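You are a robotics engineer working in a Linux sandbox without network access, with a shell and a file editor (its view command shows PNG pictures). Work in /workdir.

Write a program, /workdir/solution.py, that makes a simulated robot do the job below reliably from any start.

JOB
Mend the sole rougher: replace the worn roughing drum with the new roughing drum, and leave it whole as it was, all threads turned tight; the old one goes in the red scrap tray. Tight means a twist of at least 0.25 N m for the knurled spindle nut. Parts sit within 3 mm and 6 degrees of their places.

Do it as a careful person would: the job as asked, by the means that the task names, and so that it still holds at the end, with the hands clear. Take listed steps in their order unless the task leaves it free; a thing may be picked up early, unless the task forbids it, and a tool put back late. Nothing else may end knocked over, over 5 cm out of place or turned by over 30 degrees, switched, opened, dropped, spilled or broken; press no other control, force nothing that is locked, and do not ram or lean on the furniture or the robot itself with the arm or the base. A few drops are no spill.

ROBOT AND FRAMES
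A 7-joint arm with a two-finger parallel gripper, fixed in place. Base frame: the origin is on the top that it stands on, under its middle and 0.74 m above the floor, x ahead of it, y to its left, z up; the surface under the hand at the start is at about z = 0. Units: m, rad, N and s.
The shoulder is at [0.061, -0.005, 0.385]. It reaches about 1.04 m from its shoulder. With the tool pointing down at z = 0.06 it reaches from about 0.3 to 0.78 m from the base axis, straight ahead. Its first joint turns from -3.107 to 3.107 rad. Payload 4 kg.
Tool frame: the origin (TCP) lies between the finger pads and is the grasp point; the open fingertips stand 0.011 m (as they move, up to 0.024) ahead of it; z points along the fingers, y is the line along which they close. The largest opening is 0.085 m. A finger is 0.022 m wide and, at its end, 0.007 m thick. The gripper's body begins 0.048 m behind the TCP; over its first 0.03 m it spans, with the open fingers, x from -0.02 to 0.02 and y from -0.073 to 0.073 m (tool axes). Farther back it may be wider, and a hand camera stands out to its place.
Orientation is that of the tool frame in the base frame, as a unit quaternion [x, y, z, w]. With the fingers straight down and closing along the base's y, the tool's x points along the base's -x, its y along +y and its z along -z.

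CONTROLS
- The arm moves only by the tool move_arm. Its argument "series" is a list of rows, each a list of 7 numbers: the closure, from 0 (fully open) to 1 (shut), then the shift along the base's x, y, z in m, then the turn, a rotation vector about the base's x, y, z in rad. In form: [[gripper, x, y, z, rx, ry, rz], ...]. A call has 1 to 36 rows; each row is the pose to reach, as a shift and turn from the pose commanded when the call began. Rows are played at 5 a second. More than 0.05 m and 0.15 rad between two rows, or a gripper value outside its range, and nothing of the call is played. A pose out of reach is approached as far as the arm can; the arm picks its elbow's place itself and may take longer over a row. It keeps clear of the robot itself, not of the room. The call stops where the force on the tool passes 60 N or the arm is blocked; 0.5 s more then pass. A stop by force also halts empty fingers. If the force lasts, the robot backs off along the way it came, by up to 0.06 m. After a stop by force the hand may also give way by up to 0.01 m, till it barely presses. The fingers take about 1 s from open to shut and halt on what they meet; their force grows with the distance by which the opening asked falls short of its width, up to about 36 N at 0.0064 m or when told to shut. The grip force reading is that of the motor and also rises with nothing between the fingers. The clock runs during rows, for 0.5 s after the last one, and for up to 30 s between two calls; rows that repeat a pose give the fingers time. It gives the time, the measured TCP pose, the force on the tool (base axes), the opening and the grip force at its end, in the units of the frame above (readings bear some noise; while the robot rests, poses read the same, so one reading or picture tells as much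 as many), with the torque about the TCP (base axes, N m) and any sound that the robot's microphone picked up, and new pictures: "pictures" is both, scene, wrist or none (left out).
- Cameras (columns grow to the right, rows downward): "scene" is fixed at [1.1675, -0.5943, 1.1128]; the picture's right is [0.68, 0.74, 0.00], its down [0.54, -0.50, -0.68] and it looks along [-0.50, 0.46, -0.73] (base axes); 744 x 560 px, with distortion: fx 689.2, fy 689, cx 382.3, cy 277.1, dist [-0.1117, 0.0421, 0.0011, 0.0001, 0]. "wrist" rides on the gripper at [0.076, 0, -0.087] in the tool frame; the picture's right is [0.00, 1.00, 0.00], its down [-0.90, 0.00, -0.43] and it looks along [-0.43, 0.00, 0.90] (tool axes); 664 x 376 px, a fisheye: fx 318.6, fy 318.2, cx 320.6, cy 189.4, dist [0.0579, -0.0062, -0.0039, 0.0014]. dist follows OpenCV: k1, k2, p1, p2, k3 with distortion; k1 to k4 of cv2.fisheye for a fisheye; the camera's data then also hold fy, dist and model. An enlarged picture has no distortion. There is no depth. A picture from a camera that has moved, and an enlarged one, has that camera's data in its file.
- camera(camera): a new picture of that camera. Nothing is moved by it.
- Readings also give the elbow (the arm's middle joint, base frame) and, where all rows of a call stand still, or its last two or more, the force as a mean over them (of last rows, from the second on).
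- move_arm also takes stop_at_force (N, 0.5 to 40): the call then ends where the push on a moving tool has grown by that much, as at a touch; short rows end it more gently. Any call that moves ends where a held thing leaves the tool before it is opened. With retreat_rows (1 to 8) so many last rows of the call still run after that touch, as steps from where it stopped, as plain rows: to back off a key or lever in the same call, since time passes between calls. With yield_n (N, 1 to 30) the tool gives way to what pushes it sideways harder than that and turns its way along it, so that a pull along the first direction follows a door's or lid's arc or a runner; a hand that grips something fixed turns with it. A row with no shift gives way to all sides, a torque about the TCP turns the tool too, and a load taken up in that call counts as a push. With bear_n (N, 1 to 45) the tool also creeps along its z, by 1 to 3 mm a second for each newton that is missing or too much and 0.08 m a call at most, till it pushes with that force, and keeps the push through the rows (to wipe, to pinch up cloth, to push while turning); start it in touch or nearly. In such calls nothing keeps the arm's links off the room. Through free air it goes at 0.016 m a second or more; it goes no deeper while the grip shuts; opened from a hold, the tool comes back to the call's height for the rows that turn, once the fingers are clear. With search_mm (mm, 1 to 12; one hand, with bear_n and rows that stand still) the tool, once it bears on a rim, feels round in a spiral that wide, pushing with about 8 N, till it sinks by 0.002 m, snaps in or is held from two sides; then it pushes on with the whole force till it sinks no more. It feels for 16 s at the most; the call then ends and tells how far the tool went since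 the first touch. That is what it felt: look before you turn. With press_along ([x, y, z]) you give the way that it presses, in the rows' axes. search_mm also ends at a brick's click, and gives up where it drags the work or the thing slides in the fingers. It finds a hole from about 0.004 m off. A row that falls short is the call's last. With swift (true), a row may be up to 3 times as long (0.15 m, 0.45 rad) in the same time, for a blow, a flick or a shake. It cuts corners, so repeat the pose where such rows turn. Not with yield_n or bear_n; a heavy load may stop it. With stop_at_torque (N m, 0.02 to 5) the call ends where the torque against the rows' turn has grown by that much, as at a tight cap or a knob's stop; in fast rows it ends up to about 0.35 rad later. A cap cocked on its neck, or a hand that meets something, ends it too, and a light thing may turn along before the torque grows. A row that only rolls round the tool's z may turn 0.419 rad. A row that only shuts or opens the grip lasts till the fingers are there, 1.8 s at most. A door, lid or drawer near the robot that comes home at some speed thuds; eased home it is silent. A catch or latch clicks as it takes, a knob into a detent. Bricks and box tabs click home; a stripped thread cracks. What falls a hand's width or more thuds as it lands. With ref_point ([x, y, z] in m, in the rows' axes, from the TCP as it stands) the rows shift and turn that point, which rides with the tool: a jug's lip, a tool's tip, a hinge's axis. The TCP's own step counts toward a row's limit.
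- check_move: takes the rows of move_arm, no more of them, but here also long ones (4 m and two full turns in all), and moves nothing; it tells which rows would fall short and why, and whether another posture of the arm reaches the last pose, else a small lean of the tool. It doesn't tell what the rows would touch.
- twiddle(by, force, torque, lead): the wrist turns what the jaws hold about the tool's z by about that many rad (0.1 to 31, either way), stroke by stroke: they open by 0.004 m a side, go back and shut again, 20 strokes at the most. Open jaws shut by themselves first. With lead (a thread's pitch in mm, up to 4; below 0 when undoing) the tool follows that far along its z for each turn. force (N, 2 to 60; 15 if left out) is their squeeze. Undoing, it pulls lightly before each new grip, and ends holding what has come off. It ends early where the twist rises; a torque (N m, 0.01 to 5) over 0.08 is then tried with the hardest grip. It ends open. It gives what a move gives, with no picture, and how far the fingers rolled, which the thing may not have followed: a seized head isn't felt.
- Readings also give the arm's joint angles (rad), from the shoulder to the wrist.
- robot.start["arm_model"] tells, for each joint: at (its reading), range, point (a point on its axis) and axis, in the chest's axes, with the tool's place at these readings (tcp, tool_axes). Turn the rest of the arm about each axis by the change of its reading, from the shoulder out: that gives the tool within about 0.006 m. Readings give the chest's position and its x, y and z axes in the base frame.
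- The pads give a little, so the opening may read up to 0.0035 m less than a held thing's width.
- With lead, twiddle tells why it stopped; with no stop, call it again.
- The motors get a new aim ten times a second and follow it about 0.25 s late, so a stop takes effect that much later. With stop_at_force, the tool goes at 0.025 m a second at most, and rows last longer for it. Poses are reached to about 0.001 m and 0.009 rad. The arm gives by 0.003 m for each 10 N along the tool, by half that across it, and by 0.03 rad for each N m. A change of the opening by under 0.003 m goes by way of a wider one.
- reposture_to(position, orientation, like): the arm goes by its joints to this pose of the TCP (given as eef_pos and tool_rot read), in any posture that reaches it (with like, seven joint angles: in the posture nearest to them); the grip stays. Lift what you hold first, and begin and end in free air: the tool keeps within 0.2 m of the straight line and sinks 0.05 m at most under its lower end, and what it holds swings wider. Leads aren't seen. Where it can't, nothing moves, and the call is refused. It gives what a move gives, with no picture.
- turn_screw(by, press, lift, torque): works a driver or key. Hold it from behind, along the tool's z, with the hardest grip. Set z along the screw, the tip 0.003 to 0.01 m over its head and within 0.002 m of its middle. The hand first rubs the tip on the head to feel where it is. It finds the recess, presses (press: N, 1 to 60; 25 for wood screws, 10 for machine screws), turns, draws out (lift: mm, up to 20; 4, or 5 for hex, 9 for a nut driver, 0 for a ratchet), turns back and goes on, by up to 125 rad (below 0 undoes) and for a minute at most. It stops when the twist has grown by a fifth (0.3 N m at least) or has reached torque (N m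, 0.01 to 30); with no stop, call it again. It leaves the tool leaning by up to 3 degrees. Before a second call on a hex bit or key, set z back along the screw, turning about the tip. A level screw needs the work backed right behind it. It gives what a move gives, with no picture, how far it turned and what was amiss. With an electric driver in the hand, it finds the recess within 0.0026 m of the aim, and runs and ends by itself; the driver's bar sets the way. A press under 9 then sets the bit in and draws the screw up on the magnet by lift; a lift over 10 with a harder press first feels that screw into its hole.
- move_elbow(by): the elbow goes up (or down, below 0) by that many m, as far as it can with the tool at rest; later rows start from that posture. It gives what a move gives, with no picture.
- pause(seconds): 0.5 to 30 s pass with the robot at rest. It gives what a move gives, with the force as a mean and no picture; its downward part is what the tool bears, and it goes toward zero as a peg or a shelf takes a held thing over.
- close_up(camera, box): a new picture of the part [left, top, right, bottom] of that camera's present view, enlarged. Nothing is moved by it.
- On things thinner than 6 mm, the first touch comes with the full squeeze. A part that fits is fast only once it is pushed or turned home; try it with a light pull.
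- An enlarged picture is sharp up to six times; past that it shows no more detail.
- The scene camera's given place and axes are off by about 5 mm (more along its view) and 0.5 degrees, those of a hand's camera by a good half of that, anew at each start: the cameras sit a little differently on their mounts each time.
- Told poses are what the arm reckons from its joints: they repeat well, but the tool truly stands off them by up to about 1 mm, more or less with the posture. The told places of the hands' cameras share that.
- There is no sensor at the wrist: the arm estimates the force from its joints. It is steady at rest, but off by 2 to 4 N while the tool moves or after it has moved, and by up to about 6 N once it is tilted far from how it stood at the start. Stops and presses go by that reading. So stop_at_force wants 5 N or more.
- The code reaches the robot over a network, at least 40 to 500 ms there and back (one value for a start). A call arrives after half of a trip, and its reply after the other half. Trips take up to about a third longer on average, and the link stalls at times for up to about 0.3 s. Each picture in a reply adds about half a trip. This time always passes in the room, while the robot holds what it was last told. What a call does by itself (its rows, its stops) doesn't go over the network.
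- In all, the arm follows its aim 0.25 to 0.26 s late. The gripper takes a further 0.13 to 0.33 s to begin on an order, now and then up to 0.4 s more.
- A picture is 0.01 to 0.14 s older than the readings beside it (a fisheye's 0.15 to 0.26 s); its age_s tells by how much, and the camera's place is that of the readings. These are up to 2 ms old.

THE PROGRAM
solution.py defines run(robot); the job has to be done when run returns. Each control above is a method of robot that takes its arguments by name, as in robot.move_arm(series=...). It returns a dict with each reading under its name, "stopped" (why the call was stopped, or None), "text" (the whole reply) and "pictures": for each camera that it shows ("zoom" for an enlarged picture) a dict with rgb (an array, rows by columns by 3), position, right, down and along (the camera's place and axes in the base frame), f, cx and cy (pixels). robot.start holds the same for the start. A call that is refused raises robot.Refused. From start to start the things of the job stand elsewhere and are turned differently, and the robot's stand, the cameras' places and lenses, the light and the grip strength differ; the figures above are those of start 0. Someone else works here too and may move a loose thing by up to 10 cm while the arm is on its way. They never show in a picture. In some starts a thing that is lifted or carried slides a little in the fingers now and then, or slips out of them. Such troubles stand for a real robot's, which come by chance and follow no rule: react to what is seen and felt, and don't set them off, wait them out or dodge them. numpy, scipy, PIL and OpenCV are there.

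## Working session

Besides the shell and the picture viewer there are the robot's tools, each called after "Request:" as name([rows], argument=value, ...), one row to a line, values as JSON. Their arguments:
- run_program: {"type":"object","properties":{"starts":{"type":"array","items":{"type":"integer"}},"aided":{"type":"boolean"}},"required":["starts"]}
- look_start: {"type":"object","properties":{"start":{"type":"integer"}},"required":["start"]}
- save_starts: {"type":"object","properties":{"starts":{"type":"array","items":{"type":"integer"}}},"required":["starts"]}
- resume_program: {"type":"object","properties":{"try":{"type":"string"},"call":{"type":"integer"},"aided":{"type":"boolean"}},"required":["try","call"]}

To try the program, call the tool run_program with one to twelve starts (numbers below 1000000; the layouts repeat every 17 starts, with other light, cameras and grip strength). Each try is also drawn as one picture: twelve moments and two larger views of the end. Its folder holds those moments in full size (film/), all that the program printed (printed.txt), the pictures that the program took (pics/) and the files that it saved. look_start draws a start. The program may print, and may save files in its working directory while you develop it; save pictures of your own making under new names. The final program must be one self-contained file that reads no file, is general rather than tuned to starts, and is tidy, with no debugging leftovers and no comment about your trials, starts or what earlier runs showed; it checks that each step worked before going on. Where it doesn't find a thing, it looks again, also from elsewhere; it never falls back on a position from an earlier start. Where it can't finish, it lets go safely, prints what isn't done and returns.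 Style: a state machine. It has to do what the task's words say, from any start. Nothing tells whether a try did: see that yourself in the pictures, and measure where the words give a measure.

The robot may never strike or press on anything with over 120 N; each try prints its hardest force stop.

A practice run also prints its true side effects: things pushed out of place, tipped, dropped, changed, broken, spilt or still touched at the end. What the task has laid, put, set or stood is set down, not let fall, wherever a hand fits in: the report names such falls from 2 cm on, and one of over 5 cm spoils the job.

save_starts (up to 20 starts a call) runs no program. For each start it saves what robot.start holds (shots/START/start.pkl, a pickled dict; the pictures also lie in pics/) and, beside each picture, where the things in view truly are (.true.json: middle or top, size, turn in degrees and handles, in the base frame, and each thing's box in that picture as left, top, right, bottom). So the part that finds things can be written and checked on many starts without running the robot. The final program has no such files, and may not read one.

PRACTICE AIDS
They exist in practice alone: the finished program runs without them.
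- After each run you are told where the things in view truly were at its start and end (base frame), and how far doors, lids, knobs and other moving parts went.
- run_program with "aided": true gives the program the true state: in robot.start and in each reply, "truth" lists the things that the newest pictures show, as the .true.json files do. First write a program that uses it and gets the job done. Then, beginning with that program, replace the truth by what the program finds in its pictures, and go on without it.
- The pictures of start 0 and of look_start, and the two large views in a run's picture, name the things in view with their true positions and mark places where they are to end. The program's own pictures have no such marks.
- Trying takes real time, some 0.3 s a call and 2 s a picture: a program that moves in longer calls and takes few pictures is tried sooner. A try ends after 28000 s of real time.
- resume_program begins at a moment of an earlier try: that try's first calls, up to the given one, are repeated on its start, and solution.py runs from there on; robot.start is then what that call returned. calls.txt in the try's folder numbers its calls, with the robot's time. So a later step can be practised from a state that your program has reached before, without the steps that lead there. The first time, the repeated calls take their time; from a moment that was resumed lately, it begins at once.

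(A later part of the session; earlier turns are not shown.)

```bash
cd /workdir && cat dev/c_sight.py; cat dev/plan.py; cat /tmp/v2.py; cat dev/z_log.py; cat dev/z_drop.py
```

```text
# ---------------------------------------------------------------- seeing

def look_up(image, pixels):
    columns, rows = (np.clip(pixels[..., k] + 0.5, 0, image.shape[1 - k] - 1).astype(int) for k in (0, 1))
    return image[rows, columns]


class View:
    """One picture with its camera; a picture from the wrist also knows where the fingers hide things."""

    def __init__(self, picture, gains, tool=None, opening=None, mount=np.eye(4)):
        self.lens, self.pose, self.grains = picture, frame(picture["position"]), {}
        axes = np.column_stack([picture[name] for name in ("right", "down", "along")])
        self.pose[:3, :3] = Rotation.from_matrix(axes).as_matrix()
        self.pose = self.pose @ mount
        image = cv2.GaussianBlur(np.asarray(picture["rgb"], np.float32), (0, 0), 0.6)
        self.slopes = [cv2.Scharr(image, -1, *axis) / 32 for axis in ((1, 0), (0, 1))]
        self.open = np.zeros(image.shape[:2], np.uint8)
        self.open[3:-3, 3:-3] = 1
        if tool is not None:
            self.mask_fingers(tool, opening)
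        self.image = cv2.GaussianBlur(image, (0, 0), 0.8) / 255
        self.sort_colours(gains)

    def sort_colours(self, gains):
        """Gives each pixel one bit for each colour that it has, once the gains have evened out the camera's cast."""
        shades = cv2.cvtColor(np.float32((self.image * gains).clip(0, min(1, *gains))), cv2.COLOR_RGB2HSV)
        tint = np.interp(shades[..., 2], (0.25, 0.32), (0.13, 0))  # what dark faces take on from their surroundings
        shades[..., 0], shades[..., 1] = (shades[..., 0] + 30) % 360 - 30, np.maximum(shades[..., 1] - tint, 0)
        self.colours = sum((cv2.inRange(shades, *np.transpose(ranges)) & self.open).astype(int) << bit
                           for bit, ranges in enumerate(COLOURS.values()))

    def mask_fingers(self, tool, opening):
        half, tip = opening / 2, fingertip(opening)
        for sign in (-1, 1):
            for box in (((-0.012, 0.012), (half - 0.0005, half + 0.009), (tip - 0.040, tip + 0.001)),
                        ((-0.016, 0.016), (half + 0.004, half + 0.018), (tip - 0.050, tip - 0.014)),
                        ((-0.022, 0.022), (half / 2 - 0.005, half / 2 + 0.055), (-0.060, tip - 0.040))):
                corners = np.array(list(itertools.product(*box))) * (1, sign, 1)
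                hull = cv2.convexHull(self.project(apply(tool, corners)).round().astype(np.int32))
                cv2.fillConvexPoly(self.open, hull, 0)

    def project(self, points, mount=np.eye(4)):
        local = apply(inverse(self.pose @ mount), points)
        depth = np.maximum(local[..., 2], 1e-4)
        x, y = local[..., 0] / depth, local[..., 1] / depth
        square, k = x * x + y * y, self.lens["dist"]
        if self.lens["model"] == "fisheye":
            radius = np.sqrt(square) + 1e-9
            angle = np.arctan(radius)
            scale = angle * np.polyval([*k[::-1], 1], angle * angle) / radius
            x, y = x * scale, y * scale
        else:
            square = np.minimum(square, 1.0)
            scale = np.polyval([k[4], k[1], k[0], 1], square)
            x, y = (x * scale + 2 * k[2] * x * y + k[3] * (square + 2 * x * x),
                    y * scale + 2 * k[3] * x * y + k[2] * (square + 2 * y * y))
        return np.stack([self.lens["f"] * x + self.lens["cx"], self.lens["fy"] * y + self.lens["cy"]], -1)

    def grain(self, blur):
        """The direction of the picture's edges, as a complex number at twice the angle of their normal."""
        if blur not in self.grains:
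            dx, dy = self.slopes
            xx, xy, yy = (cv2.GaussianBlur((a * b).sum(-1) * self.open, (0, 0), blur)
                          for a, b in ((dx, dx), (dx, dy), (dy, dy)))
            self.grains[blur] = (xx - yy + 2j * xy) / (xx + yy + 60 / blur) * self.open
        return self.grains[blur]

    def scan(self, shape, pose, steps):
        """Tries the pose on a grid spanned by two steps; gives the best agreement of edges and colours, and where."""
        grid = np.array(list(itertools.product(range(-SCAN, SCAN + 1), repeat=2)))

        def pixels(points):
            at = self.project(apply(pose, points) + np.vstack([np.zeros(3), steps])[:, None])
            return at[0] + np.tensordot(grid, at[1:] - at[0], 1)

        eye = apply(inverse(pose), self.pose[:3, 3])
        patches, colours = shape.patches_facing(eye)
        colour = (look_up(self.colours, pixels(patches)) >> colours & 1).mean(1) if len(patches) else np.ones(1)
        if colour.max() < 0.3:
            return 0.0, pose
        edges = shape.edges_facing(eye)
        edges = edges[::len(edges) // 120 + 1]
        edges = edges[~shape.hides(eye, edges[:, 0])]
        if not len(edges):
            return 0.0, pose
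        at, ahead = (self.project(apply(pose, edges[:, 0] + share * edges[:, 1])) for share in (0, 1e-4))
        direction = np.exp(-2j * np.angle((ahead - at) @ (1, 1j)))
        stride = np.linalg.norm(steps[0]) * self.lens["f"] / np.linalg.norm(eye - shape.middle)
        grain = look_up(self.grain(float(np.clip(round(0.7 * stride) / 2, 1, 4))), pixels(edges[:, 0]))
        score = -(grain * direction).real.mean(1) * np.minimum(0.3 + colour, 1)
        return score.max(), shifted(pose, grid[score.argmax()] @ steps)

    def match(self, shape, pose, others, reach, mount):
        """For the shape's visible edge samples: the sample, its normal in the picture, the nearest edge, its merit."""
        edges = shape.edges_facing(apply(inverse(pose), self.pose[:3, 3]))
        world = apply(pose, edges[:, 0])
        pixels = self.project(world, mount)
        along = self.project(world + 1e-4 * edges[:, 1] @ pose[:3, :3].T, mount) - pixels
        length = np.linalg.norm(along, axis=1)
        seen = (look_up(self.open, pixels) > 0) & (length > 0.25 * np.median(length))
        seen[seen] = ~hidden_by([(shape, pose), *others], self.pose[:3, 3], world[seen])
        if not seen.any():
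            return np.zeros((0, 3)), np.zeros((0, 2)), np.zeros((0, 2)), np.zeros(0)
        pixels, along = pixels[seen], along[seen] / length[seen, None]
        normals = along[:, ::-1] * (1, -1)
        steps = np.arange(-reach - 0.5, reach + 0.75, 0.5)
        probes = (pixels[:, None] + steps[:, None] * normals[:, None]).astype(np.float32)
        slopes = np.stack([cv2.remap(slope, probes, None, cv2.INTER_CUBIC) for slope in self.slopes], -1)
        across, askew = ((np.einsum("nsck,nk->nsc", slopes, way) ** 2).sum(-1) for way in (normals, along))
        strength = np.sqrt(np.maximum(across - 2 * askew, 0))
        before, middle, after = strength[:, :-2], strength[:, 1:-1], strength[:, 2:]
        merit = (middle >= before) * (middle > after) * middle / (middle + 8) * look_up(self.open, probes[:, 1:-1])
        best = np.argmax(merit * np.exp(-(steps[1:-1] / reach) ** 2), 1)
        before, middle, after, merit = (rows[np.arange(len(best)), best] for rows in (before, middle, after, merit))
        offsets = steps[1:-1][best] + np.clip((after - before) / (4 * (2 * middle - before - after) + 1e-6), -0.5, 0.5)
        return edges[seen, 0], normals, pixels + offsets[:, None] * normals, merit

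    def colour_share(self, shape, pose, others):
        """How well the least fitting of the shape's colours shows where it should."""
        patches, colours = shape.patches_facing(apply(inverse(pose), self.pose[:3, 3]))
        world = apply(pose, patches)
        seen = look_up(self.open, self.project(world)) > 0
        seen &= ~hidden_by([(shape, pose), *others], self.pose[:3, 3], world)
        hits = look_up(self.colours, self.project(world)) >> colours & 1
        shares = [hits[seen & (colours == bit)] for bit in set(colours)]
        return min([share.mean() for share in shares if len(share) > 2], default=0.5)


SCAN = 7  # grid steps to either side in one scan
NEAREST, FARTHEST = 0.19, 1.02  # from the robot's axis
Sighting = collections.namedtuple("Sighting", "rating pose mount")


def fit(shape, pose, views, doubt, others=(), mount_doubt=(0,) * 6, reaches=(5, 3, 2, 2)):
    """Pulls a shape's edges onto those in the views. The doubts are those of the pose, along and about the
    shape's own axes, and of the camera's mount. The rating tells how much of the shape was then seen."""
    doubt = np.r_[doubt, mount_doubt]
    free, change = np.flatnonzero(doubt), np.zeros(12)

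    def changed(change):
        return (pose @ frame(shape.middle + change[:3], change[3:6]) @ frame(-shape.middle),
                frame(change[6:9], change[9:]))

    def misses(change):
        moved, mount = changed(change)
        return np.concatenate([((view.project(apply(moved, points), mount) - found) * normals).sum(1)
                               for view, (points, normals, found, _) in zip(views, matches)])

    for reach in reaches:
        moved, mount = changed(change)
        matches = [view.match(shape, moved, others, reach, mount) for view in views]
        merit = np.concatenate([match[3] for match in matches])
        if len(merit) < 20:
            return Sighting(0.0, pose, np.eye(4))
        miss, step = misses(change), np.zeros(len(free))
        slope = np.column_stack([(misses(change + 1e-6 * np.eye(12)[k]) - miss) / 1e-6 for k in free])
        for _ in range(6):
            weight = merit / (1 + ((miss + slope @ step) / (0.4 * reach)) ** 2) ** 2
            step = -np.linalg.solve((slope.T * weight) @ slope + np.diag(doubt[free] ** -2.0),
                                    (slope.T * weight) @ miss + change[free] / doubt[free] ** 2)
        change[free] += step
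    moved, mount = changed(change)
    met = np.minimum(2.5 * merit, 1) * np.exp(-(miss + slope @ step) ** 2)
    seen = np.array([len(match[3]) for match in matches])
    due = np.array([len(shape.edges_facing(apply(inverse(moved), view.pose[:3, 3]))) for view in views])
    colour = np.average([view.colour_share(shape, moved, others) for view in views], weights=seen)
    return Sighting(met.mean() * min((seen / due).max() / 0.45, 1) * min(0.2 + 1.3 * colour, 1), moved, mount)


def best_of(sightings):
    return max(sightings, key=lambda sighting: sighting.rating, default=Sighting(0.0, None, None))


def scan_step(shape):
    return np.clip(shape.radius / 12, 0.0015, 0.008)


def turns_of(shape, period=2 * np.pi):
    """Turns about the vertical, so close that a scan at one of them meets the shape's edges."""
    count = max(1, int(np.ceil(period * shape.radius / (2.5 * scan_step(shape)))))
    return [upright(0, 0, 0, period * k / count) for k in range(count)]


def candidates(shape, views, stances, around, extent, doubt, others=()):
    """The likeliest sightings of a shape in one of some stances (poses over the origin) within a level square."""
    step = scan_step(shape)
    count = int(np.ceil(extent / ((2 * SCAN + 1) * step) - 0.5))
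    cells = np.array(list(itertools.product(range(-count, count + 1), repeat=2))) * (2 * SCAN + 1) * step + around[:2]
    reach = np.linalg.norm(cells, axis=1)
    cells = cells[(reach > NEAREST) & (reach < FARTHEST)]
    middles = np.column_stack([cells, np.full(len(cells), apply(stances[0], shape.middle)[2])])
    scans = []
    for view in views:
        gaps = cv2.distanceTransform(1 - (view.colours >> shape.colours[-1] & 1).astype(np.uint8), cv2.DIST_L2, 3)
        size = (SCAN * step + shape.radius / 2) * view.lens["f"] / np.linalg.norm(middles - view.pose[:3, 3], axis=1)
        pixels = view.project(middles)
        inside = ((pixels > -size[:, None]) & (pixels < np.add(view.open.shape[::-1], size[:, None]))).all(1)
        corners = middles[:, None] + np.pad(oblong(SCAN * step, SCAN * step), ((0, 0), (0, 1)))
        hidden = hidden_by(others, view.pose[:3, 3], corners.reshape(-1, 3)).reshape(-1, 4).all(1)
        likely = (look_up(gaps, pixels) < size) & ~hidden | (np.abs(cells - around[:2]).max(1) < step)
        for cell in cells[inside & likely]:
            tries = [view.scan(shape, shifted(stance, (*cell, 0)), step * np.eye(3)[:2]) for stance in stances]
            scans += sorted(tries, key=lambda scan: -scan[0])[:3 if count else None]
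    scans.sort(key=lambda scan: -scan[0])
    poses = (pose for score, pose in scans if score > 0.1 and not overlaps(shape, pose, others))
    return [fit(shape, pose, views, doubt, others) for pose in itertools.islice(poses, 7 * len(views) + 1)]


def search(*arguments):
    return best_of(candidates(*arguments))
exec(open('/workdir/dev/data.py').read())
import sys
class R: start=dict(eef_pos=[.4,0,.4],tool_rot=[0,1,0,0],opening=.085)
def setup(k):
    e,sc,wr=shot(k)
    m=Mending(R); g=truth(e,'guard'); m.machine=upright(*g[:2,3],0,yaw_of(g)); m.tray=other(e,'tray')
    L=other(e,'leaflet'); m.leaflet=L
    m.places={p:raised(m.machine,p.seat) for p in [worn_drum,*STACK]}; m.places[new_drum]=truth(e,'new')
    x, y = np.meshgrid(np.arange(-0.45, 0.45, 0.01), np.arange(-0.32, 0.2, 0.01))
    cells = apply(m.machine, np.column_stack([x.ravel(), y.ravel(), np.zeros(x.size)]))
    bare=(distance_to(m.bodies()+[(TRAY,m.tray)],cells+.003*UP)>0.005)&(y.ravel()>-.245)
    bare=np.pad(bare.reshape(x.shape),1).astype(np.uint8)
    m.spots,m.room=cells,0.01*cv2.distanceTransform(bare,cv2.DIST_L2,5)[1:-1,1:-1].ravel()
    def go(target):
        load=np.zeros((0,3)) if m.held is None else apply(m.held,m.part.shape.points[::5])
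        sp=np.vstack([hand_spheres(m.arm.width),np.pad(load,((0,0),(0,1)))])
        m.arm.reading={'joint angles':joints_for(m.arm.aim)}
        try: n=len(m.arm.route(target,sp,ON_TABLE+m.bodies()))
        except Hindered: n='NOWAY'
        m.arm.aim=target; return n
    return m,go
def tilt(t): return np.arctan2(t[2,0],-t[2,2])
if __name__=='__main__':
  for k in map(int,sys.argv[1:]):
    m,go=setup(k); print('==',k,m.machine[:2,3],'tray',m.tray[:2,3],'drum',m.places[new_drum][:2,3])
    m.arm.aim=hand_pose(m.machine[:3,3]+.38*UP,azimuth(m.machine[:3,3]))
    while m.steps:
        t=time.time()
        try:
            m.plan_grasp(); g=m.grip; m.arm.width=opening_for(g.hold)
            n1=go(backed(g.tool,.12)); m.held=inverse(g.tool)@g.pose; del m.places[m.part]
            m.arm.aim=raised(g.tool,m.hover_height(g.pose))
            tool=m.plan_setting(); n2=go(raised(tool,m.hover_height(m.setting)))
        except Setback as e: print('   FAIL',m.part.name,e); break
        if m.goal==ASIDE: print('     ',m.part.name,'room %.3f reach %.2f strain %.2f'%(m.room_at(m.setting[None,:3,3],m.part)[0],np.linalg.norm(m.setting[:2,3]-SHOULDER[:2]),strain(tool)))
        bad=m.goal!=m.steps[0][1] or 'NOWAY' in (n1,n2)
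        if bad or 'drum' in m.part.name or g.cost>2.5 or strain(tool)>1.2: print('  ',m.part.name,m.goal,'BAD' if bad else '','cost %.2f tilt %.2f'%(g.cost,tilt(g.tool)),joints_for(g.tool)[[1,3,5,6]],'->',joints_for(tool)[[1,3,5,6]],n1,n2,'%.1fs'%(time.time()-t))
        m.places[m.part]=m.setting; m.held=None; m.arm.aim=backed(tool,.07); m.steps.pop(0)
exec(open('/workdir/dev/bench.py').read())
import sys
ims=[]
for f in sys.argv[1:]:
    m,vs,t,d=fallen(f); p=m.part; s=best_of(m.find_fallen(vs,*d['args'])); raw=fit(p.shape,s.pose,vs,LOOSE,m.bodies(p))
    sup=ON_TABLE+m.bodies(p)
    print(f,'rated %.2f raw %.2f'%(s.rating,raw.rating),error(m,s.pose,t),'gap %.4f'%distance_to(sup,apply(s.pose,p.shape.points)).min(),[round(v.colour_share(p.shape,s.pose,m.bodies(p)),2) for v in vs])
    for v in vs:
        c=v.project(apply(s.pose,p.shape.middle)).astype(int); box=(max(c[0]-90,0),max(c[1]-75,0)); box=box+(box[0]+180,box[1]+150)
        ims.append(np.vstack([crop(v,[],f[-12:],box,3),crop(v,[(p.shape,s.pose)]+m.bodies(p)[:1]+[(GUARD,m.places[guard])],'%.2f'%s.rating,box,3)]))
sheet(ims,3,'/tmp/a.png')


# ---- DEV ONLY
import json as _json, time as _time, pickle as _pickle
np.set_printoptions(precision=1,suppress=True,linewidth=200)
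_N={'guard':'spindle guard','spindle nut':'knurled spindle nut','clamp flange':'clamp flange','brass brush':'brass brush','spacer':'spindle spacer','worn drum':'worn roughing drum','new drum':'new roughing drum'}
_LIMIT=800
class _Tap:
    def __init__(s,r):
        s.r=r; s.start=r.start; s.Refused=r.Refused; s.log=[]; s.tag='start'; s.n=0; s.out=open('trace.txt','w'); s.truth=None; s.note(r.start)
    def note(s,x):
        if x.get('pictures'):
            s.truth=x.get('truth')
            s.log.append(dict(tag=s.tag,call=s.n,tool=frame(x['eef_pos'],Rotation.from_quat(x['tool_rot']).as_rotvec()).tolist(),w=x['opening'],cams=list(x['pictures']),truth=x.get('truth')))
            _json.dump(s.log,open('log.json','w'))
    def say(s,*a): print(*a,file=s.out,flush=True)
    def __getattr__(s,name):
        def call(**k):
            assert s.n<_LIMIT,'too many calls'
            x=getattr(s.r,name)(**k); s.n+=1; s.note(x)
            extra=[l[:150] for l in x['text'].split('\n') if l and not l.startswith('joints allow') and l.split(':')[0] not in ('mean force','time_s','eef_pos','tool_rot','contact_force','moment','opening','grasp_force','joint angles','elbow','chest position','chest axes')]
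            s.say(f"  {s.n} {name}[{len(k.get('series',[]))}{' '+k['pictures'] if 'pictures' in k else ''}] t={x['time_s']} p={x['eef_pos']} F={x['contact_force']} w={x['opening']} g={x['grasp_force']} q={np.round(x['joint angles'],2).tolist()}",extra or '')
            return x
        return call
    def err(s,part,pose):
        if pose is None: return 'none'
        for t in s.truth or []:
            if t['name']==_N[part.name]:
                return f"err={(apply(pose,part.shape.middle)-t['centre'])*1e3} lean={np.degrees(lean_of(pose)):.1f}/{t['tilt']}"+(f" yaw={np.degrees(wrap((yaw_of(pose)-np.radians(t['yaw']))*2*np.pi/part.period))*part.period/2/np.pi:.1f}" if part.period else '')
        return f'at={pose[:3,3]*1e3} lean={np.degrees(lean_of(pose)):.1f}'
def _wrap(cls,name,before=None,after=None):
    f=getattr(cls,name)
    def g(self,*a,**k):
        if before: before(self,*a)
        r=f(self,*a,**k)
        if after: after(self,r,*a)
        return r
    setattr(cls,name,g)
def _hook(tap):
    for st in State:
        if st is not State.DONE:
            def b(m,st=st):
                tap.tag=st.name.lower()+' '+(m.part.name if m.steps else ''); tap.say('STATE',tap.tag,m.steps[0][1] if m.steps else '')
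                if st is State.GRASP: tap.say('  grip cost %.2f'%m.grip.cost,np.round(joints_for(m.grip.tool),2).tolist())
            _wrap(Mending,st.name.lower(),b)
    _wrap(Mending,'sight',lambda m,v:dump('sight',m,v),lambda m,r,v:tap.say(f'  SIGHT {tap.tag} {r.rating:.2f}',tap.err(m.part,r.pose)))
    def bf(m,views,*a): dump('fallen',m,None,views=[(v.lens,v.pose,v.open) for v in views],args=a)
    _wrap(Mending,'find_fallen',bf,lambda m,r,*a:(tap.say(f'  FALLEN {tap.tag} {best_of(r).rating:.2f}',tap.err(m.part,best_of(r).pose)),))
    def dump(kind,m,v,**k):
        pic={a:b for a,b in m.arm.reading['pictures']['wrist'].items()}
        _pickle.dump(dict(pic=pic,tool=m.arm.tool,w=m.arm.reading['opening'],mount=m.arm.mount,gains=m.arm.gains,part=m.part.name,goal=m.steps[0][1],tag=tap.tag,call=tap.n,truth=tap.truth,machine=m.machine,tray=m.tray,leaflet=m.leaflet,places={p.name:q for p,q in m.places.items()},hold=int(m.grip is not None and m.grip.hold is not m.part.holds[0]),**k),open(f'{kind}_{tap.n:03d}.pkl','wb'))
    def bh(m,v): m._h=m.held; dump('held',m,v,held=m.held)
    _wrap(Mending,'measure_held',bh,lambda m,r,v:tap.say(f'  HELD {tap.tag} {r:.2f} shift={(m.held-m._h)[:3,3]*1e3}',tap.err(m.part,m.arm.tool@m.held)))
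    _wrap(Mending,'calibrate',None,lambda m,r,v:tap.say('  CAL',m.machine[:3,3]*1e3,'%.2f'%np.degrees(yaw_of(m.machine)),m.arm.mount[:3,3]*1e3,np.round(np.degrees(turn_between(np.eye(4),m.arm.mount)),2).tolist(),tap.err(guard,raised(m.machine,.034))))
    _wrap(Mending,'survey',None,lambda m,r:tap.say('  SURVEY tray',m.tray[:3,3]*1e3,'leaflet',None if m.leaflet is None else m.leaflet[:3,3]*1e3,'drum',m.places[new_drum][:3,3]*1e3,'gains',m.arm.gains['wrist']*100,m.arm.gains['scene']*100))
    _wrap(Mending,'recover',lambda m,st,e:(tap.say('SETBACK',st,repr(e)),print('call',tap.n,end=' ')))
    _wrap(Arm,'unwind',lambda a,h,b:tap.say('  UNWIND'))
def run(robot):
    tap=_Tap(robot); _hook(tap); m=Mending(tap); m.run(); tap.say('END',m.steps==[]); print('cpu %.0f'%_time.process_time())

# ---- DEV ONLY: deliberate drops
_LIMIT=1100
_run0=run
_ODDS=lambda part: 0.0 if part is guard else 0.6
_PHASES=(.3,.6,.1)
def run(robot):
    rng=np.random.default_rng(int(abs(robot.start['pictures']['scene']['position'][0])*1e6))
    st=dict(m=None,plan={},arm=None)
    play0=Arm.play
    def armed(name):
        f=getattr(Mending,name)
        def g(m):
            st['m']=m; key=len(m.steps)
            if key not in st['plan']: st['plan'][key]=rng.choice(['lift','carry','lower'],p=_PHASES) if rng.random()<_ODDS(m.part) else None
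            st['arm']=name if st['plan'][key]==name else None
            try: return f(m)
            finally: st['arm']=None
        setattr(Mending,name,g)
    for n in ('lift','carry','lower'): armed(n)
    def play(a,poses,**o):
        if st['arm'] and a.held_width and (len(poses)>2 or st['arm']=='lower'):
            name=st['arm']; st['arm']=None; st['plan'][len(st['m'].steps)]=None
            k=int(rng.integers(max(1,int(.6*len(poses))) if name=='lift' else 1,len(poses)+1)); play0(a,poses[:k],**o)
            w=a.held_width; a.set_fingers(w+.006); print('DROP',name,st['m'].part.name,np.round(a.aim[:3,3],3).tolist(),end=' ')
            raise Dropped('let fall')
        return play0(a,poses,**o)
    Arm.play=play
    _run0(robot)
```

```bash
cd /workdir && cp -r dev dev_bak5 && cat runs/039_start432/printed.txt | tail -30; grep -n "brush" runs/039_start432/trace.txt | head -60; OMP_NUM_THREADS=1 python3 /tmp/v2.py runs/039_start437/fallen_360.pkl
```

```text
DROP lower clamp flange [0.468, 0.085, 0.039] call 60 lower (clamp flange): let fall
DROP lift spacer [0.419, -0.055, 0.173] call 92 lift (spacer): let fall
DROP lower worn drum [0.654, -0.03, 0.048] call 132 lower (worn drum): let fall
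DROP lift new drum [0.389, 0.073, 0.056] call 177 lift (new drum): let fall
DROP lift spacer [0.549, 0.085, 0.054] call 219 lift (spacer): let fall
DROP carry brass brush [0.382, -0.155, 0.143] call 261 carry (brass brush): let fall
call 289 carry (brass brush): it found no way there; nothing moved
call 290 lift (brass brush): a pose is out of reach
call 291 lift (brass brush): a pose is out of reach
call 292 lift (brass brush): a pose is out of reach
DROP carry clamp flange [0.457, 0.018, 0.163] call 344 carry (clamp flange): let fall
DROP carry spindle nut [0.432, -0.184, 0.111] call 387 carry (spindle nut): let fall
The sole rougher is mended.
cpu 56
111:STATE approach brass brush laid aside
113:STATE grasp brass brush laid aside
118:STATE lift brass brush laid aside
120:STATE carry brass brush laid aside
124:  HELD carry brass brush 0.59 shift=[0.5 1.2 0.6] err=[-0.5  0.3 -0.7] lean=1.0/1
125:STATE lower brass brush laid aside
128:STATE release brass brush laid aside
132:  SIGHT release brass brush 0.74 err=[-0.3 -0.6 -0.8] lean=0.0/0
133:STATE choose brass brush laid aside
389:STATE approach brass brush fitted to the machine
393:  SIGHT approach brass brush 0.79 err=[-0.4 -0.6 -0.5] lean=0.0/0
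396:  SIGHT approach brass brush 0.71 err=[-0.2 -0.4 -0.9] lean=0.0/0
397:STATE grasp brass brush fitted to the machine
402:STATE lift brass brush fitted to the machine
404:STATE carry brass brush fitted to the machine
408:STATE hunt brass brush fitted to the machine
416:  FALLEN hunt brass brush 0.81 err=[-0.1 -1.2 -1.3] lean=171.2/174
424:  FALLEN hunt brass brush 0.70 err=[-0.2 -0.7 -0.7] lean=172.2/174
425:STATE choose brass brush fitted to the machine
426:STATE approach brass brush fitted to the machine
430:  SIGHT approach brass brush 0.68 err=[-1.4 -3.   0.7] lean=173.7/174
433:  SIGHT approach brass brush 0.64 err=[-1.4 -4.4  0.4] lean=173.9/174
434:STATE grasp brass brush fitted to the machine
439:STATE lift brass brush fitted to the machine
441:STATE carry brass brush fitted to the machine
449:STATE lift brass brush fitted to the machine
452:STATE lift brass brush fitted to the machine
455:STATE lift brass brush fitted to the machine
458:STATE lift brass brush fitted to the machine
460:STATE carry brass brush fitted to the machine
463:  HELD carry brass brush 0.67 shift=[0.3 0.5 0.6] err=[-0.5  2.1  3.5] lean=54.2/54
464:STATE lower brass brush fitted to the machine
468:STATE release brass brush fitted to the machine
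471:STATE hunt brass brush fitted to the machine
483:  FALLEN hunt brass brush 0.78 err=[ 0.1 -0.9 -0.8] lean=1.0/0
490:  FALLEN hunt brass brush 0.80 err=[-0.  -0.7 -0.6] lean=0.7/0
491:STATE choose brass brush fitted to the machine
492:STATE approach brass brush fitted to the machine
496:  SIGHT approach brass brush 0.81 err=[-0.2 -0.8 -0.5] lean=0.0/0
499:  SIGHT approach brass brush 0.68 err=[ 0.1 -0.6 -1.1] lean=0.0/0
500:STATE grasp brass brush fitted to the machine
505:STATE lift brass brush fitted to the machine
507:STATE carry brass brush fitted to the machine
511:  HELD carry brass brush 0.62 shift=[ 1.5  0.2 -2.1] err=[ 0.7 -0.4  1.9] lean=0.9/0
512:STATE lower brass brush fitted to the machine
515:STATE release brass brush fitted to the machine
519:  SIGHT release brass brush 0.76 err=[ 0.3  0.1 -0.2] lean=0.4/0
520:STATE choose brass brush fitted to the machine
runs/039_start437/fallen_360.pkl rated 0.37 raw 0.74 (array([ 2.18,  1.66, -2.2 ]), np.float64(0.0010746494802020834)) gap -0.0179 [np.float64(1.0), np.float64(1.0), np.float64(1.0)]
```

View /tmp/a.png

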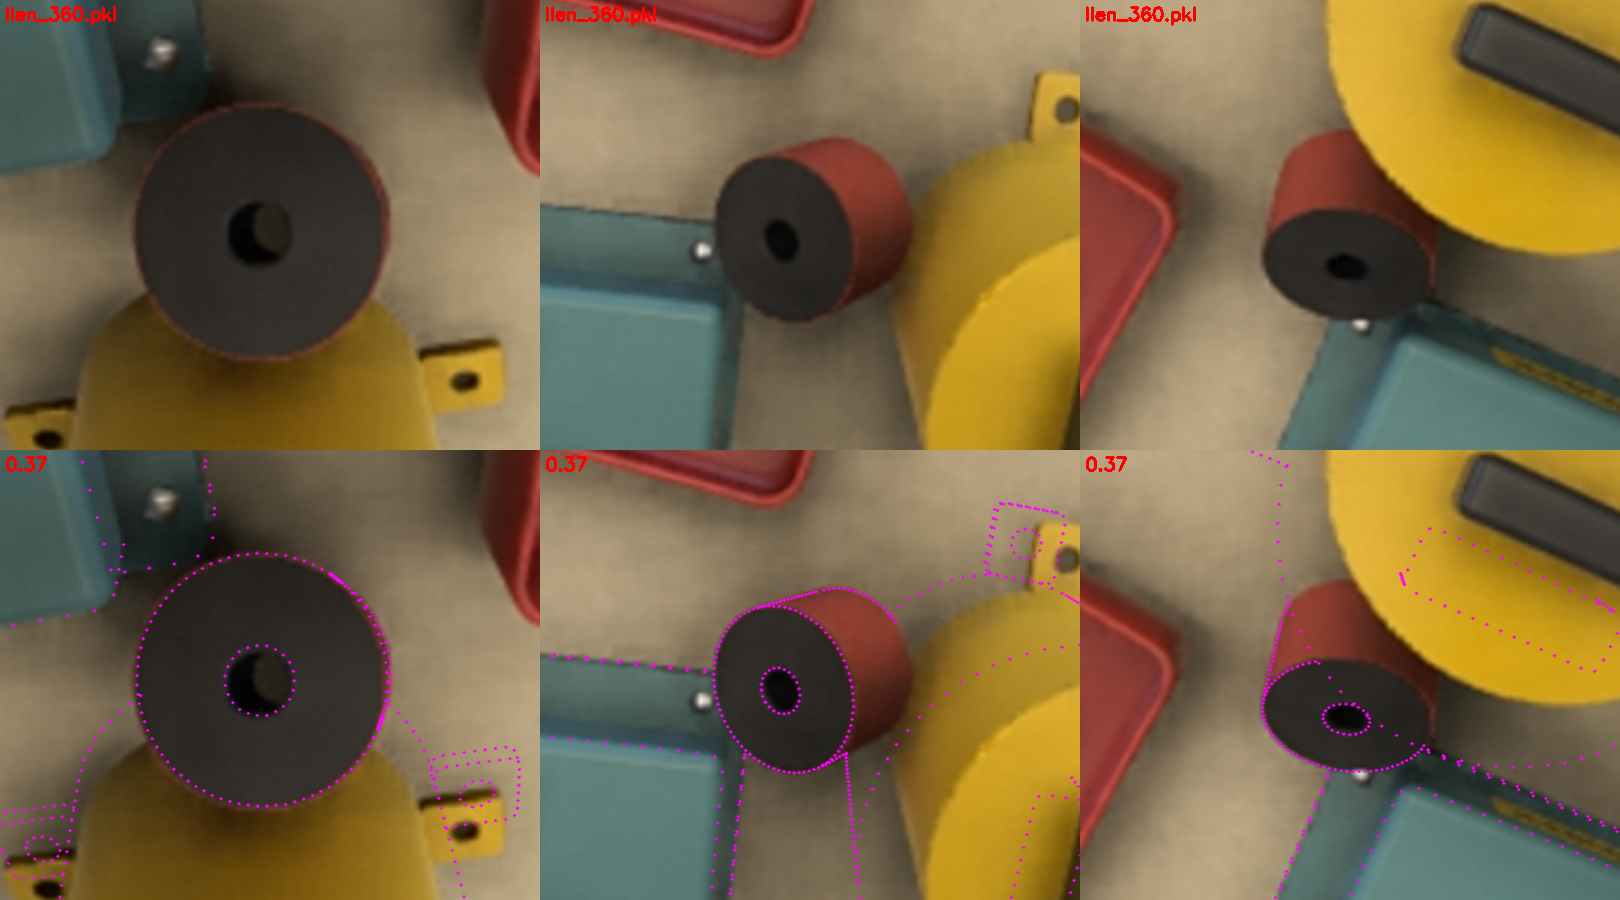

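```bash
cd /workdir && sed -n 434,470p runs/039_start432/trace.txt | cut -c1-260; cat dev/bench.py; cat dev/mkres.py
```

```text
STATE grasp brass brush fitted to the machine
  grip cost 14.99 [-0.93, 1.22, 0.0, 1.57, -0.74, 1.07, -0.3]
  281 move_arm[1] t=755.8 p=[0.4168, -0.2029, 0.0443] F=[-2.0, -0.8, -0.9] w=0.0853 g=0.0 q=[-0.94, 1.19, 0.04, 1.55, -0.72, 1.14, -0.3] 
  282 move_arm[6] t=757.7 p=[0.4237, -0.1815, 0.0244] F=[-2.5, -0.5, -0.4] w=0.0853 g=0.1 q=[-0.92, 1.22, 0.02, 1.58, -0.76, 1.08, -0.28] 
  283 move_arm[3] t=760.2 p=[0.4237, -0.1814, 0.0244] F=[-2.1, -1.5, -0.8] w=0.0716 g=33.9 q=[-0.92, 1.22, 0.02, 1.58, -0.76, 1.08, -0.28] 
STATE lift brass brush fitted to the machine
  284 move_arm[4] t=761.7 p=[0.4236, -0.1811, 0.08] F=[-2.2, -0.2, -3.9] w=0.0716 g=34.4 q=[-0.91, 1.1, 0.03, 1.63, -0.74, 1.13, -0.33] 
STATE carry brass brush fitted to the machine
  285 move_arm[14] t=765.5 p=[0.3959, -0.1051, 0.1787] F=[-0.1, -0.9, -1.2] w=0.0716 g=33.7 q=[-0.31, 0.58, 0.28, 2.0, -0.51, 0.84, -1.01] 
  286 move_arm[14] t=769.0 p=[0.2993, -0.1435, 0.0923] F=[1.4, -1.4, -1.0] w=0.0716 g=34.4 q=[0.27, 0.83, 0.61, 2.34, -0.38, 0.24, -1.3] 
  287 move_arm[13] t=773.1 p=[0.3081, -0.2237, 0.085] F=[0.7, -5.1, -2.8] w=0.0716 g=33.7 q=[0.93, 1.65, 0.68, 2.47, -0.76, -0.35, -1.48] ['the forearm leant on something, up to 81 N', 'hardest press of base, trunk or arm so far: 53 N', 'stops so far: 1', 'sto
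  UNWIND
  288 move_arm[17] t=778.7 p=[0.3094, -0.2234, 0.1426] F=[-0.4, -4.2, -1.9] w=0.0716 g=34.3 q=[-0.33, 1.51, -0.72, 2.53, -1.49, -2.05, -0.63] ['out of reach, approached as far as the arm can: row 4 (row 4: joint 4, 6 at its end (1 is at the shoulder); short by
  289 move_arm[10] t=779.6 p=[0.3127, -0.2249, 0.1518] F=[-0.5, -4.3, -3.1] w=0.0716 g=33.9 q=[-0.35, 1.48, -0.75, 2.53, -1.5, -2.05, -0.6] ['out of reach, approached as far as the arm can: row 1 (row 1: joint 4, 6 at its end (1 is at the shoulder); short by 0
SETBACK State.CARRY Refused('it found no way there; nothing moved')
STATE lift brass brush fitted to the machine
  290 move_arm[3] t=780.8 p=[0.314, -0.225, 0.1585] F=[-0.2, -4.2, -4.2] w=0.0716 g=33.8 q=[-0.35, 1.46, -0.76, 2.53, -1.52, -2.04, -0.59] ['out of reach, approached as far as the arm can: row 1 (row 1: joint 4, 6 at its end (1 is at the shoulder); short by 0.
SETBACK State.LIFT Hindered('a pose is out of reach')
STATE lift brass brush fitted to the machine
  291 move_arm[3] t=782.0 p=[0.3166, -0.2243, 0.1701] F=[-0.2, -4.4, -4.3] w=0.0716 g=33.7 q=[-0.36, 1.42, -0.8, 2.53, -1.55, -2.05, -0.55] ['out of reach, approached as far as the arm can: row 2 (row 2: joint 4, 6 at its end (1 is at the shoulder); short by 0
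SETBACK State.LIFT Hindered('a pose is out of reach')
STATE lift brass brush fitted to the machine
  292 move_arm[2] t=783.1 p=[0.3187, -0.2237, 0.1826] F=[-0.6, -4.2, -3.4] w=0.0716 g=33.7 q=[-0.37, 1.38, -0.84, 2.53, -1.58, -2.05, -0.52] ['out of reach, approached as far as the arm can: row 2 (row 2: joint 4, 6 at its end (1 is at the shoulder); short by 
SETBACK State.LIFT Hindered('a pose is out of reach')
STATE lift brass brush fitted to the machine
  293 move_arm[1] t=784.2 p=[0.3201, -0.2229, 0.1959] F=[-0.4, -4.9, -2.4] w=0.0716 g=34.1 q=[-0.37, 1.34, -0.87, 2.53, -1.62, -2.05, -0.49] ['hardest press of base, trunk or arm so far: 53 N', 'stops so far: 1']
STATE carry brass brush fitted to the machine
  294 move_arm[8] t=786.5 p=[0.3192, -0.2245, 0.0897] F=[-0.3, -4.4, -2.5] w=0.0716 g=33.5 q=[0.02, 1.58, -0.26, 2.42, -1.37, -1.71, -0.77] ['hardest press of base, trunk or arm so far: 53 N', 'stops so far: 1']
  295 move_arm[2 wrist] t=787.7 p=[0.3189, -0.2246, 0.09] F=[-1.2, -4.2, -3.8] w=0.0716 g=34.2 q=[0.02, 1.58, -0.27, 2.42, -1.37, -1.71, -0.77] ['hardest press of base, trunk or arm so far: 53 N', 'stops so far: 1']
  HELD carry brass brush 0.67 shift=[0.3 0.5 0.6] err=[-0.5  2.1  3.5] lean=54.2/54
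STATE lower brass brush fitted to the machine
  296 move_arm[2] t=789.2 p=[0.319, -0.2237, 0.0489] F=[0.7, -4.6, -3.1] w=0.0716 g=34.1 q=[0.02, 1.67, -0.24, 2.33, -1.34, -1.7, -0.77] ['hardest press of base, trunk or arm so far: 53 N', 'stops so far: 1']
  297 move_arm[5] t=790.9 p=[0.3188, -0.2244, 0.0367] F=[-0.3, -4.0, -3.6] w=0.0716 g=34.2 q=[0.03, 1.7, -0.23, 2.29, -1.34, -1.69, -0.76] ['hardest press of base, trunk or arm so far: 53 N', 'stops so far: 1', "stopped in row 5: the force on the tool changed 
  298 move_arm[3] t=792.3 p=[0.3198, -0.2235, 0.0345] F=[0.3, -4.0, -2.5] w=0.0716 g=33.7 q=[0.04, 1.7, -0.22, 2.28, -1.34, -1.68, -0.76] ['hardest press of base, trunk or arm so far: 53 N', 'stops so far: 1', "stopped in row 3: the force on the tool changed b
STATE release brass brush fitted to the machine
  299 move_arm[3] t=794.0 p=[0.3199, -0.2235, 0.0345] F=[-0.6, -4.7, -1.9] w=0.085 g=0.2 q=[0.04, 1.7, -0.22, 2.28, -1.34, -1.68, -0.76] ['hardest press of base, trunk or arm so far: 53 N', 'stops so far: 1']
  300 move_arm[5] t=795.8 p=[0.302, -0.1593, 0.0568] F=[0.0, -4.9, -2.4] w=0.085 g=0.1 q=[0.18, 1.69, -0.41, 2.31, -1.56, -1.72, -0.81] ['hardest press of base, trunk or arm so far: 53 N', 'stops so far: 1']
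exec(open('/workdir/dev/data.py').read())
PARTS={p.name:p for p in [guard,nut,flange,brush,spacer,worn_drum,new_drum]}
TN={'guard':'spindle guard','spindle nut':'knurled spindle nut','clamp flange':'clamp flange','brass brush':'brass brush','spacer':'spindle spacer','worn drum':'worn roughing drum','new drum':'new roughing drum'}
def load(f):
    d=pickle.load(open(f,'rb'))
    class R: start=dict(eef_pos=d['tool'][:3,3],tool_rot=Rotation.from_matrix(d['tool'][:3,:3]).as_quat(),opening=d['w'],pictures={'wrist':d['pic']})
    m=Mending(R); m.arm.gains=d.get('gains') or gains_of(os.path.dirname(f)); m.arm.mount=d['mount']; m.machine,m.tray,m.leaflet=d['machine'],d['tray'],d['leaflet']
    m.places={PARTS[k]:v for k,v in d['places'].items()}; p=PARTS[d['part']]; m.steps=[(p,d['goal'])]
    m.grip=Grasp(0,None,None,p.holds[d['hold']]); m.held=d.get('held')
    t=[t for t in d['truth'] or [] if t['name']==TN[d['part']]]
    return m,m.arm.view(),(t[0] if t else None),d
def error(m,pose,t):
    if t is None or pose is None: return np.zeros(3),0
    return (apply(pose,m.part.shape.middle)-t['centre'])*1e3,np.degrees(lean_of(pose))-t['tilt']
def crop(v,bodies,label,box=(170,90,470,340),scale=2):
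    im=draw(v,bodies,scale,False)[box[1]*scale:box[3]*scale,box[0]*scale:box[2]*scale].copy(); cv2.putText(im,label,(5,20),0,.6,(0,0,255),2); return im
def fallen(f):
    m,_,t,d=load(f); vs=[]
    for lens,pose,op in d['views']:
        v=View(lens,m.arm.gains['wrist']); v.pose=pose; v.open=op; v.colours=v.colours*op; vs.append(v)
    return m,vs,t,d
# usage: mkres.py pkl n_steps_done state  -> dev/z_res.py
exec(open('/workdir/dev/bench.py').read())
import sys,base64
f=sys.argv[1]; m,v,t,d=load(f); run=os.path.dirname(f); es=entries(run)
m.spots=apply(m.machine,BENCH.reshape(-1,3)); places=m.places
m.places={guard:raised(m.machine,.034)}
vs=[cview(e,m.arm.mount) for e in es if e['tag'].startswith('survey') and e['cam']=='wrist'][:6]
m.balance('wrist',vs); m.map_table(vs)
S=dict(machine=m.machine,tray=m.tray,leaflet=m.leaflet,spots=m.spots,room=m.room); 
blob=base64.b64encode(pickle.dumps((S,{p.name:q for p,q in places.items()},m.arm.mount,m.arm.gains))).decode()
open('/workdir/dev/z_res.py','w').write(f'''
import base64
def _survey(m):
    S,places,m.arm.mount,m.arm.gains=_pickle.loads(base64.b64decode("{blob}"))
    m.__dict__.update(S); m.places={{p:places[p.name] for p in [*STACK,worn_drum,new_drum] if p.name in places}}
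    m.steps=m.steps[{sys.argv[2]}:]; m.fallen=True; m.arm.width=m.arm.reading['opening']
    return State.{sys.argv[3]}
Mending.survey=_survey
''')
```

```bash
cd /workdir && cat runs/039_start434/printed.txt; grep -n "SIGHT approach worn\|STATE.*worn\|SETBACK\|FALLEN" runs/039_start434/trace.txt | cut -c1-200 | head -120
```

```text
DROP carry spindle nut [0.384, -0.056, 0.185] call 44 carry (spindle nut): let fall
DROP lift clamp flange [0.369, -0.055, 0.185] call 217 lift (clamp flange): let fall
DROP carry spacer [0.432, -0.038, 0.161] call 263 carry (spacer): let fall
DROP carry worn drum [0.459, -0.084, 0.174] call 303 carry (worn drum): let fall
call 373 approach (worn drum): it does not keep still
call 440 lift (worn drum): it has left the fingers
DROP carry spacer [0.456, -0.029, 0.142] call 513 carry (spacer): let fall
DROP lower clamp flange [0.369, -0.055, 0.179] call 575 lower (clamp flange): let fall
The sole rougher is mended.
cpu 204
66:SETBACK State.CARRY Dropped('let fall')
75:  FALLEN hunt spindle nut 0.62 err=[-499.8  291.    -0.8] lean=89.4/90 yaw=-13.0
83:  FALLEN hunt spindle nut 0.11 err=[-487.5  259.     4.8] lean=76.6/90 yaw=-14.3
91:  FALLEN hunt spindle nut 0.55 err=[-0.4  0.9 -0.8] lean=92.0/90 yaw=-9.1
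99:  FALLEN hunt spindle nut 0.34 err=[-123.9   65.6   -0.7] lean=88.1/90 yaw=-1.4
105:  FALLEN hunt spindle nut 0.54 err=[-1.1  0.8 -0.7] lean=88.9/90 yaw=13.9
113:  FALLEN hunt spindle nut 0.40 err=[-211.2  -87.3    8.9] lean=115.6/90 yaw=10.9
121:  FALLEN hunt spindle nut 0.34 err=[-159.4  -88.5    7. ] lean=107.8/90 yaw=-13.5
129:  FALLEN hunt spindle nut 0.30 err=[-285.5  -54.     0.9] lean=105.6/90 yaw=0.9
135:  FALLEN hunt spindle nut 0.68 err=[-2.7  0.7  0. ] lean=93.7/90 yaw=-8.8
142:  FALLEN hunt spindle nut 0.24 err=[-280.4  -45.3   -3.6] lean=92.1/90 yaw=13.0
150:  FALLEN hunt spindle nut 0.42 err=[-279.6  -48.8   -0.3] lean=93.8/90 yaw=1.2
156:  FALLEN hunt spindle nut 0.46 err=[-181.1   69.6   13.1] lean=115.5/90 yaw=11.8
163:  FALLEN hunt spindle nut 0.31 err=[-179.3   66.4   -0.1] lean=88.5/90 yaw=7.9
171:  FALLEN hunt spindle nut 0.27 err=[-202.2   65.1    2.5] lean=93.5/90 yaw=6.9
179:  FALLEN hunt spindle nut 0.23 err=[-238.6   64.    31.7] lean=87.9/90 yaw=16.1
185:  FALLEN hunt spindle nut 0.62 err=[-166.8   66.9    8.7] lean=115.1/90 yaw=-4.7
193:  FALLEN hunt spindle nut 0.33 err=[-172.    65.8   -0.8] lean=85.3/90 yaw=-9.2
201:  FALLEN hunt spindle nut 0.28 err=[-148.1   66.     4.5] lean=95.9/90 yaw=-6.9
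209:  FALLEN hunt spindle nut 0.34 err=[-168.5   63.7   -0.9] lean=81.0/90 yaw=-1.5
215:  FALLEN hunt spindle nut 0.63 err=[-1.2  1.1 -1.2] lean=88.5/90 yaw=-6.7
222:  FALLEN hunt spindle nut 0.54 err=[-0.9  1.2 -1.7] lean=91.4/90 yaw=13.6
228:  FALLEN hunt spindle nut 0.66 err=[-3.3  0.5 -2.4] lean=86.7/90 yaw=-6.6
235:  FALLEN hunt spindle nut 0.44 err=[-205.4   21.1   27. ] lean=79.1/90 yaw=-7.3
281:SETBACK State.LIFT Dropped('let fall')
290:  FALLEN hunt clamp flange 0.81 err=[-2.3  0.5 -1.6] lean=4.2/0
297:  FALLEN hunt clamp flange 0.72 err=[-1.4  0.3 -0.5] lean=1.2/0
357:SETBACK State.CARRY Dropped('let fall')
366:  FALLEN hunt spacer 0.72 err=[-1.5  0.9 -4.8] lean=114.1/58
373:  FALLEN hunt spacer 0.70 err=[-1.1  0.6 -0.2] lean=120.3/58
406:STATE approach worn drum put in the scrap tray
409:STATE grasp worn drum put in the scrap tray
414:STATE lift worn drum put in the scrap tray
416:STATE carry worn drum put in the scrap tray
419:SETBACK State.CARRY Dropped('let fall')
420:STATE hunt worn drum put in the scrap tray
428:  FALLEN hunt worn drum 0.56 err=[-363.1 -201.2   11.2] lean=55.2/90
438:  FALLEN hunt worn drum 0.28 err=[-366.  -213.7    2. ] lean=86.2/90
446:  FALLEN hunt worn drum 0.25 err=[-373.4 -173.7    2.2] lean=91.9/90
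454:  FALLEN hunt worn drum 0.18 err=[-350.1  -79.8    3. ] lean=85.6/90
460:  FALLEN hunt worn drum 0.57 err=[-1.7  0.4  3.9] lean=89.1/90
468:  FALLEN hunt worn drum 0.62 err=[-0.4  1.2  1.9] lean=90.3/90
469:STATE choose worn drum put in the scrap tray
470:STATE approach worn drum put in the scrap tray
474:  SIGHT approach worn drum 0.77 err=[-0.1  2.1  1. ] lean=90.0/90
477:  SIGHT approach worn drum 0.71 err=[0.2 2.1 0.9] lean=90.1/90
482:  SIGHT approach worn drum 0.82 err=[-0.3  2.1  1.2] lean=90.4/90
489:  SIGHT approach worn drum 0.80 err=[0.9 2.7 0.5] lean=90.3/90
496:  SIGHT approach worn drum 0.77 err=[-0.4 -0.1  0.7] lean=90.2/90
503:  SIGHT approach worn drum 0.79 err=[-0.1  2.   1. ] lean=90.3/90
505:SETBACK State.APPROACH Setback('it does not keep still')
506:STATE hunt worn drum put in the scrap tray
514:  FALLEN hunt worn drum 0.59 err=[-0.3  1.1  6.1] lean=90.0/90
521:  FALLEN hunt worn drum 0.62 err=[-0.4  1.1  1.6] lean=89.8/90
522:STATE choose worn drum put in the scrap tray
523:STATE approach worn drum put in the scrap tray
527:  SIGHT approach worn drum 0.78 err=[-0.2  1.9  1.2] lean=90.2/90
532:  SIGHT approach worn drum 0.82 err=[-0.5  2.3  0.9] lean=90.3/90
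540:  SIGHT approach worn drum 0.82 err=[0.7 2.4 0.8] lean=90.5/90
547:  SIGHT approach worn drum 0.77 err=[-0.6 -0.3  0.8] lean=90.4/90
554:  SIGHT approach worn drum 0.80 err=[-0.2  2.1  0.9] lean=89.9/90
557:  SIGHT approach worn drum 0.82 err=[0.1 2.1 1. ] lean=89.6/90
558:STATE grasp worn drum put in the scrap tray
563:STATE lift worn drum put in the scrap tray
565:STATE carry worn drum put in the scrap tray
573:STATE lower worn drum put in the scrap tray
576:STATE release worn drum put in the scrap tray
581:STATE choose worn drum put in the scrap tray
582:STATE approach worn drum put in the scrap tray
588:  SIGHT approach worn drum 0.74 err=[-0.4  1.9 -1.4] lean=0.0/0
591:  SIGHT approach worn drum 0.88 err=[-0.5  1.  -0.4] lean=0.0/0
592:STATE grasp worn drum put in the scrap tray
597:STATE lift worn drum put in the scrap tray
599:SETBACK State.LIFT Dropped('it has left the fingers')
600:STATE hunt worn drum put in the scrap tray
609:  FALLEN hunt worn drum 0.78 err=[-2.9  0.9 -2.6] lean=5.8/0
617:  FALLEN hunt worn drum 0.66 err=[-0.5  1.1 -0.8] lean=0.5/0
618:STATE choose worn drum put in the scrap tray
619:STATE approach worn drum put in the scrap tray
626:  SIGHT approach worn drum 0.75 err=[-0.2  2.3 -1.2] lean=0.0/0
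629:  SIGHT approach worn drum 0.87 err=[-0.2  1.7 -0.5] lean=0.0/0
630:STATE grasp worn drum put in the scrap tray
635:STATE lift worn drum put in the scrap tray
637:STATE carry worn drum put in the scrap tray
653:STATE lower worn drum put in the scrap tray
656:STATE release worn drum put in the scrap tray
661:STATE choose worn drum put in the scrap tray
710:SETBACK State.CARRY Dropped('let fall')
719:  FALLEN hunt spacer 0.89 err=[-1.1 -0.7 -3.3] lean=3.2/0
727:  FALLEN hunt spacer 0.81 err=[-0.9  0.2  0.1] lean=0.2/0
810:SETBACK State.LOWER Dropped('let fall')
819:  FALLEN hunt clamp flange 0.82 err=[-1.6  0.5 -1.3] lean=3.1/0
826:  FALLEN hunt clamp flange 0.77 err=[-0.7  1.2 -0.4] lean=0.9/0
```

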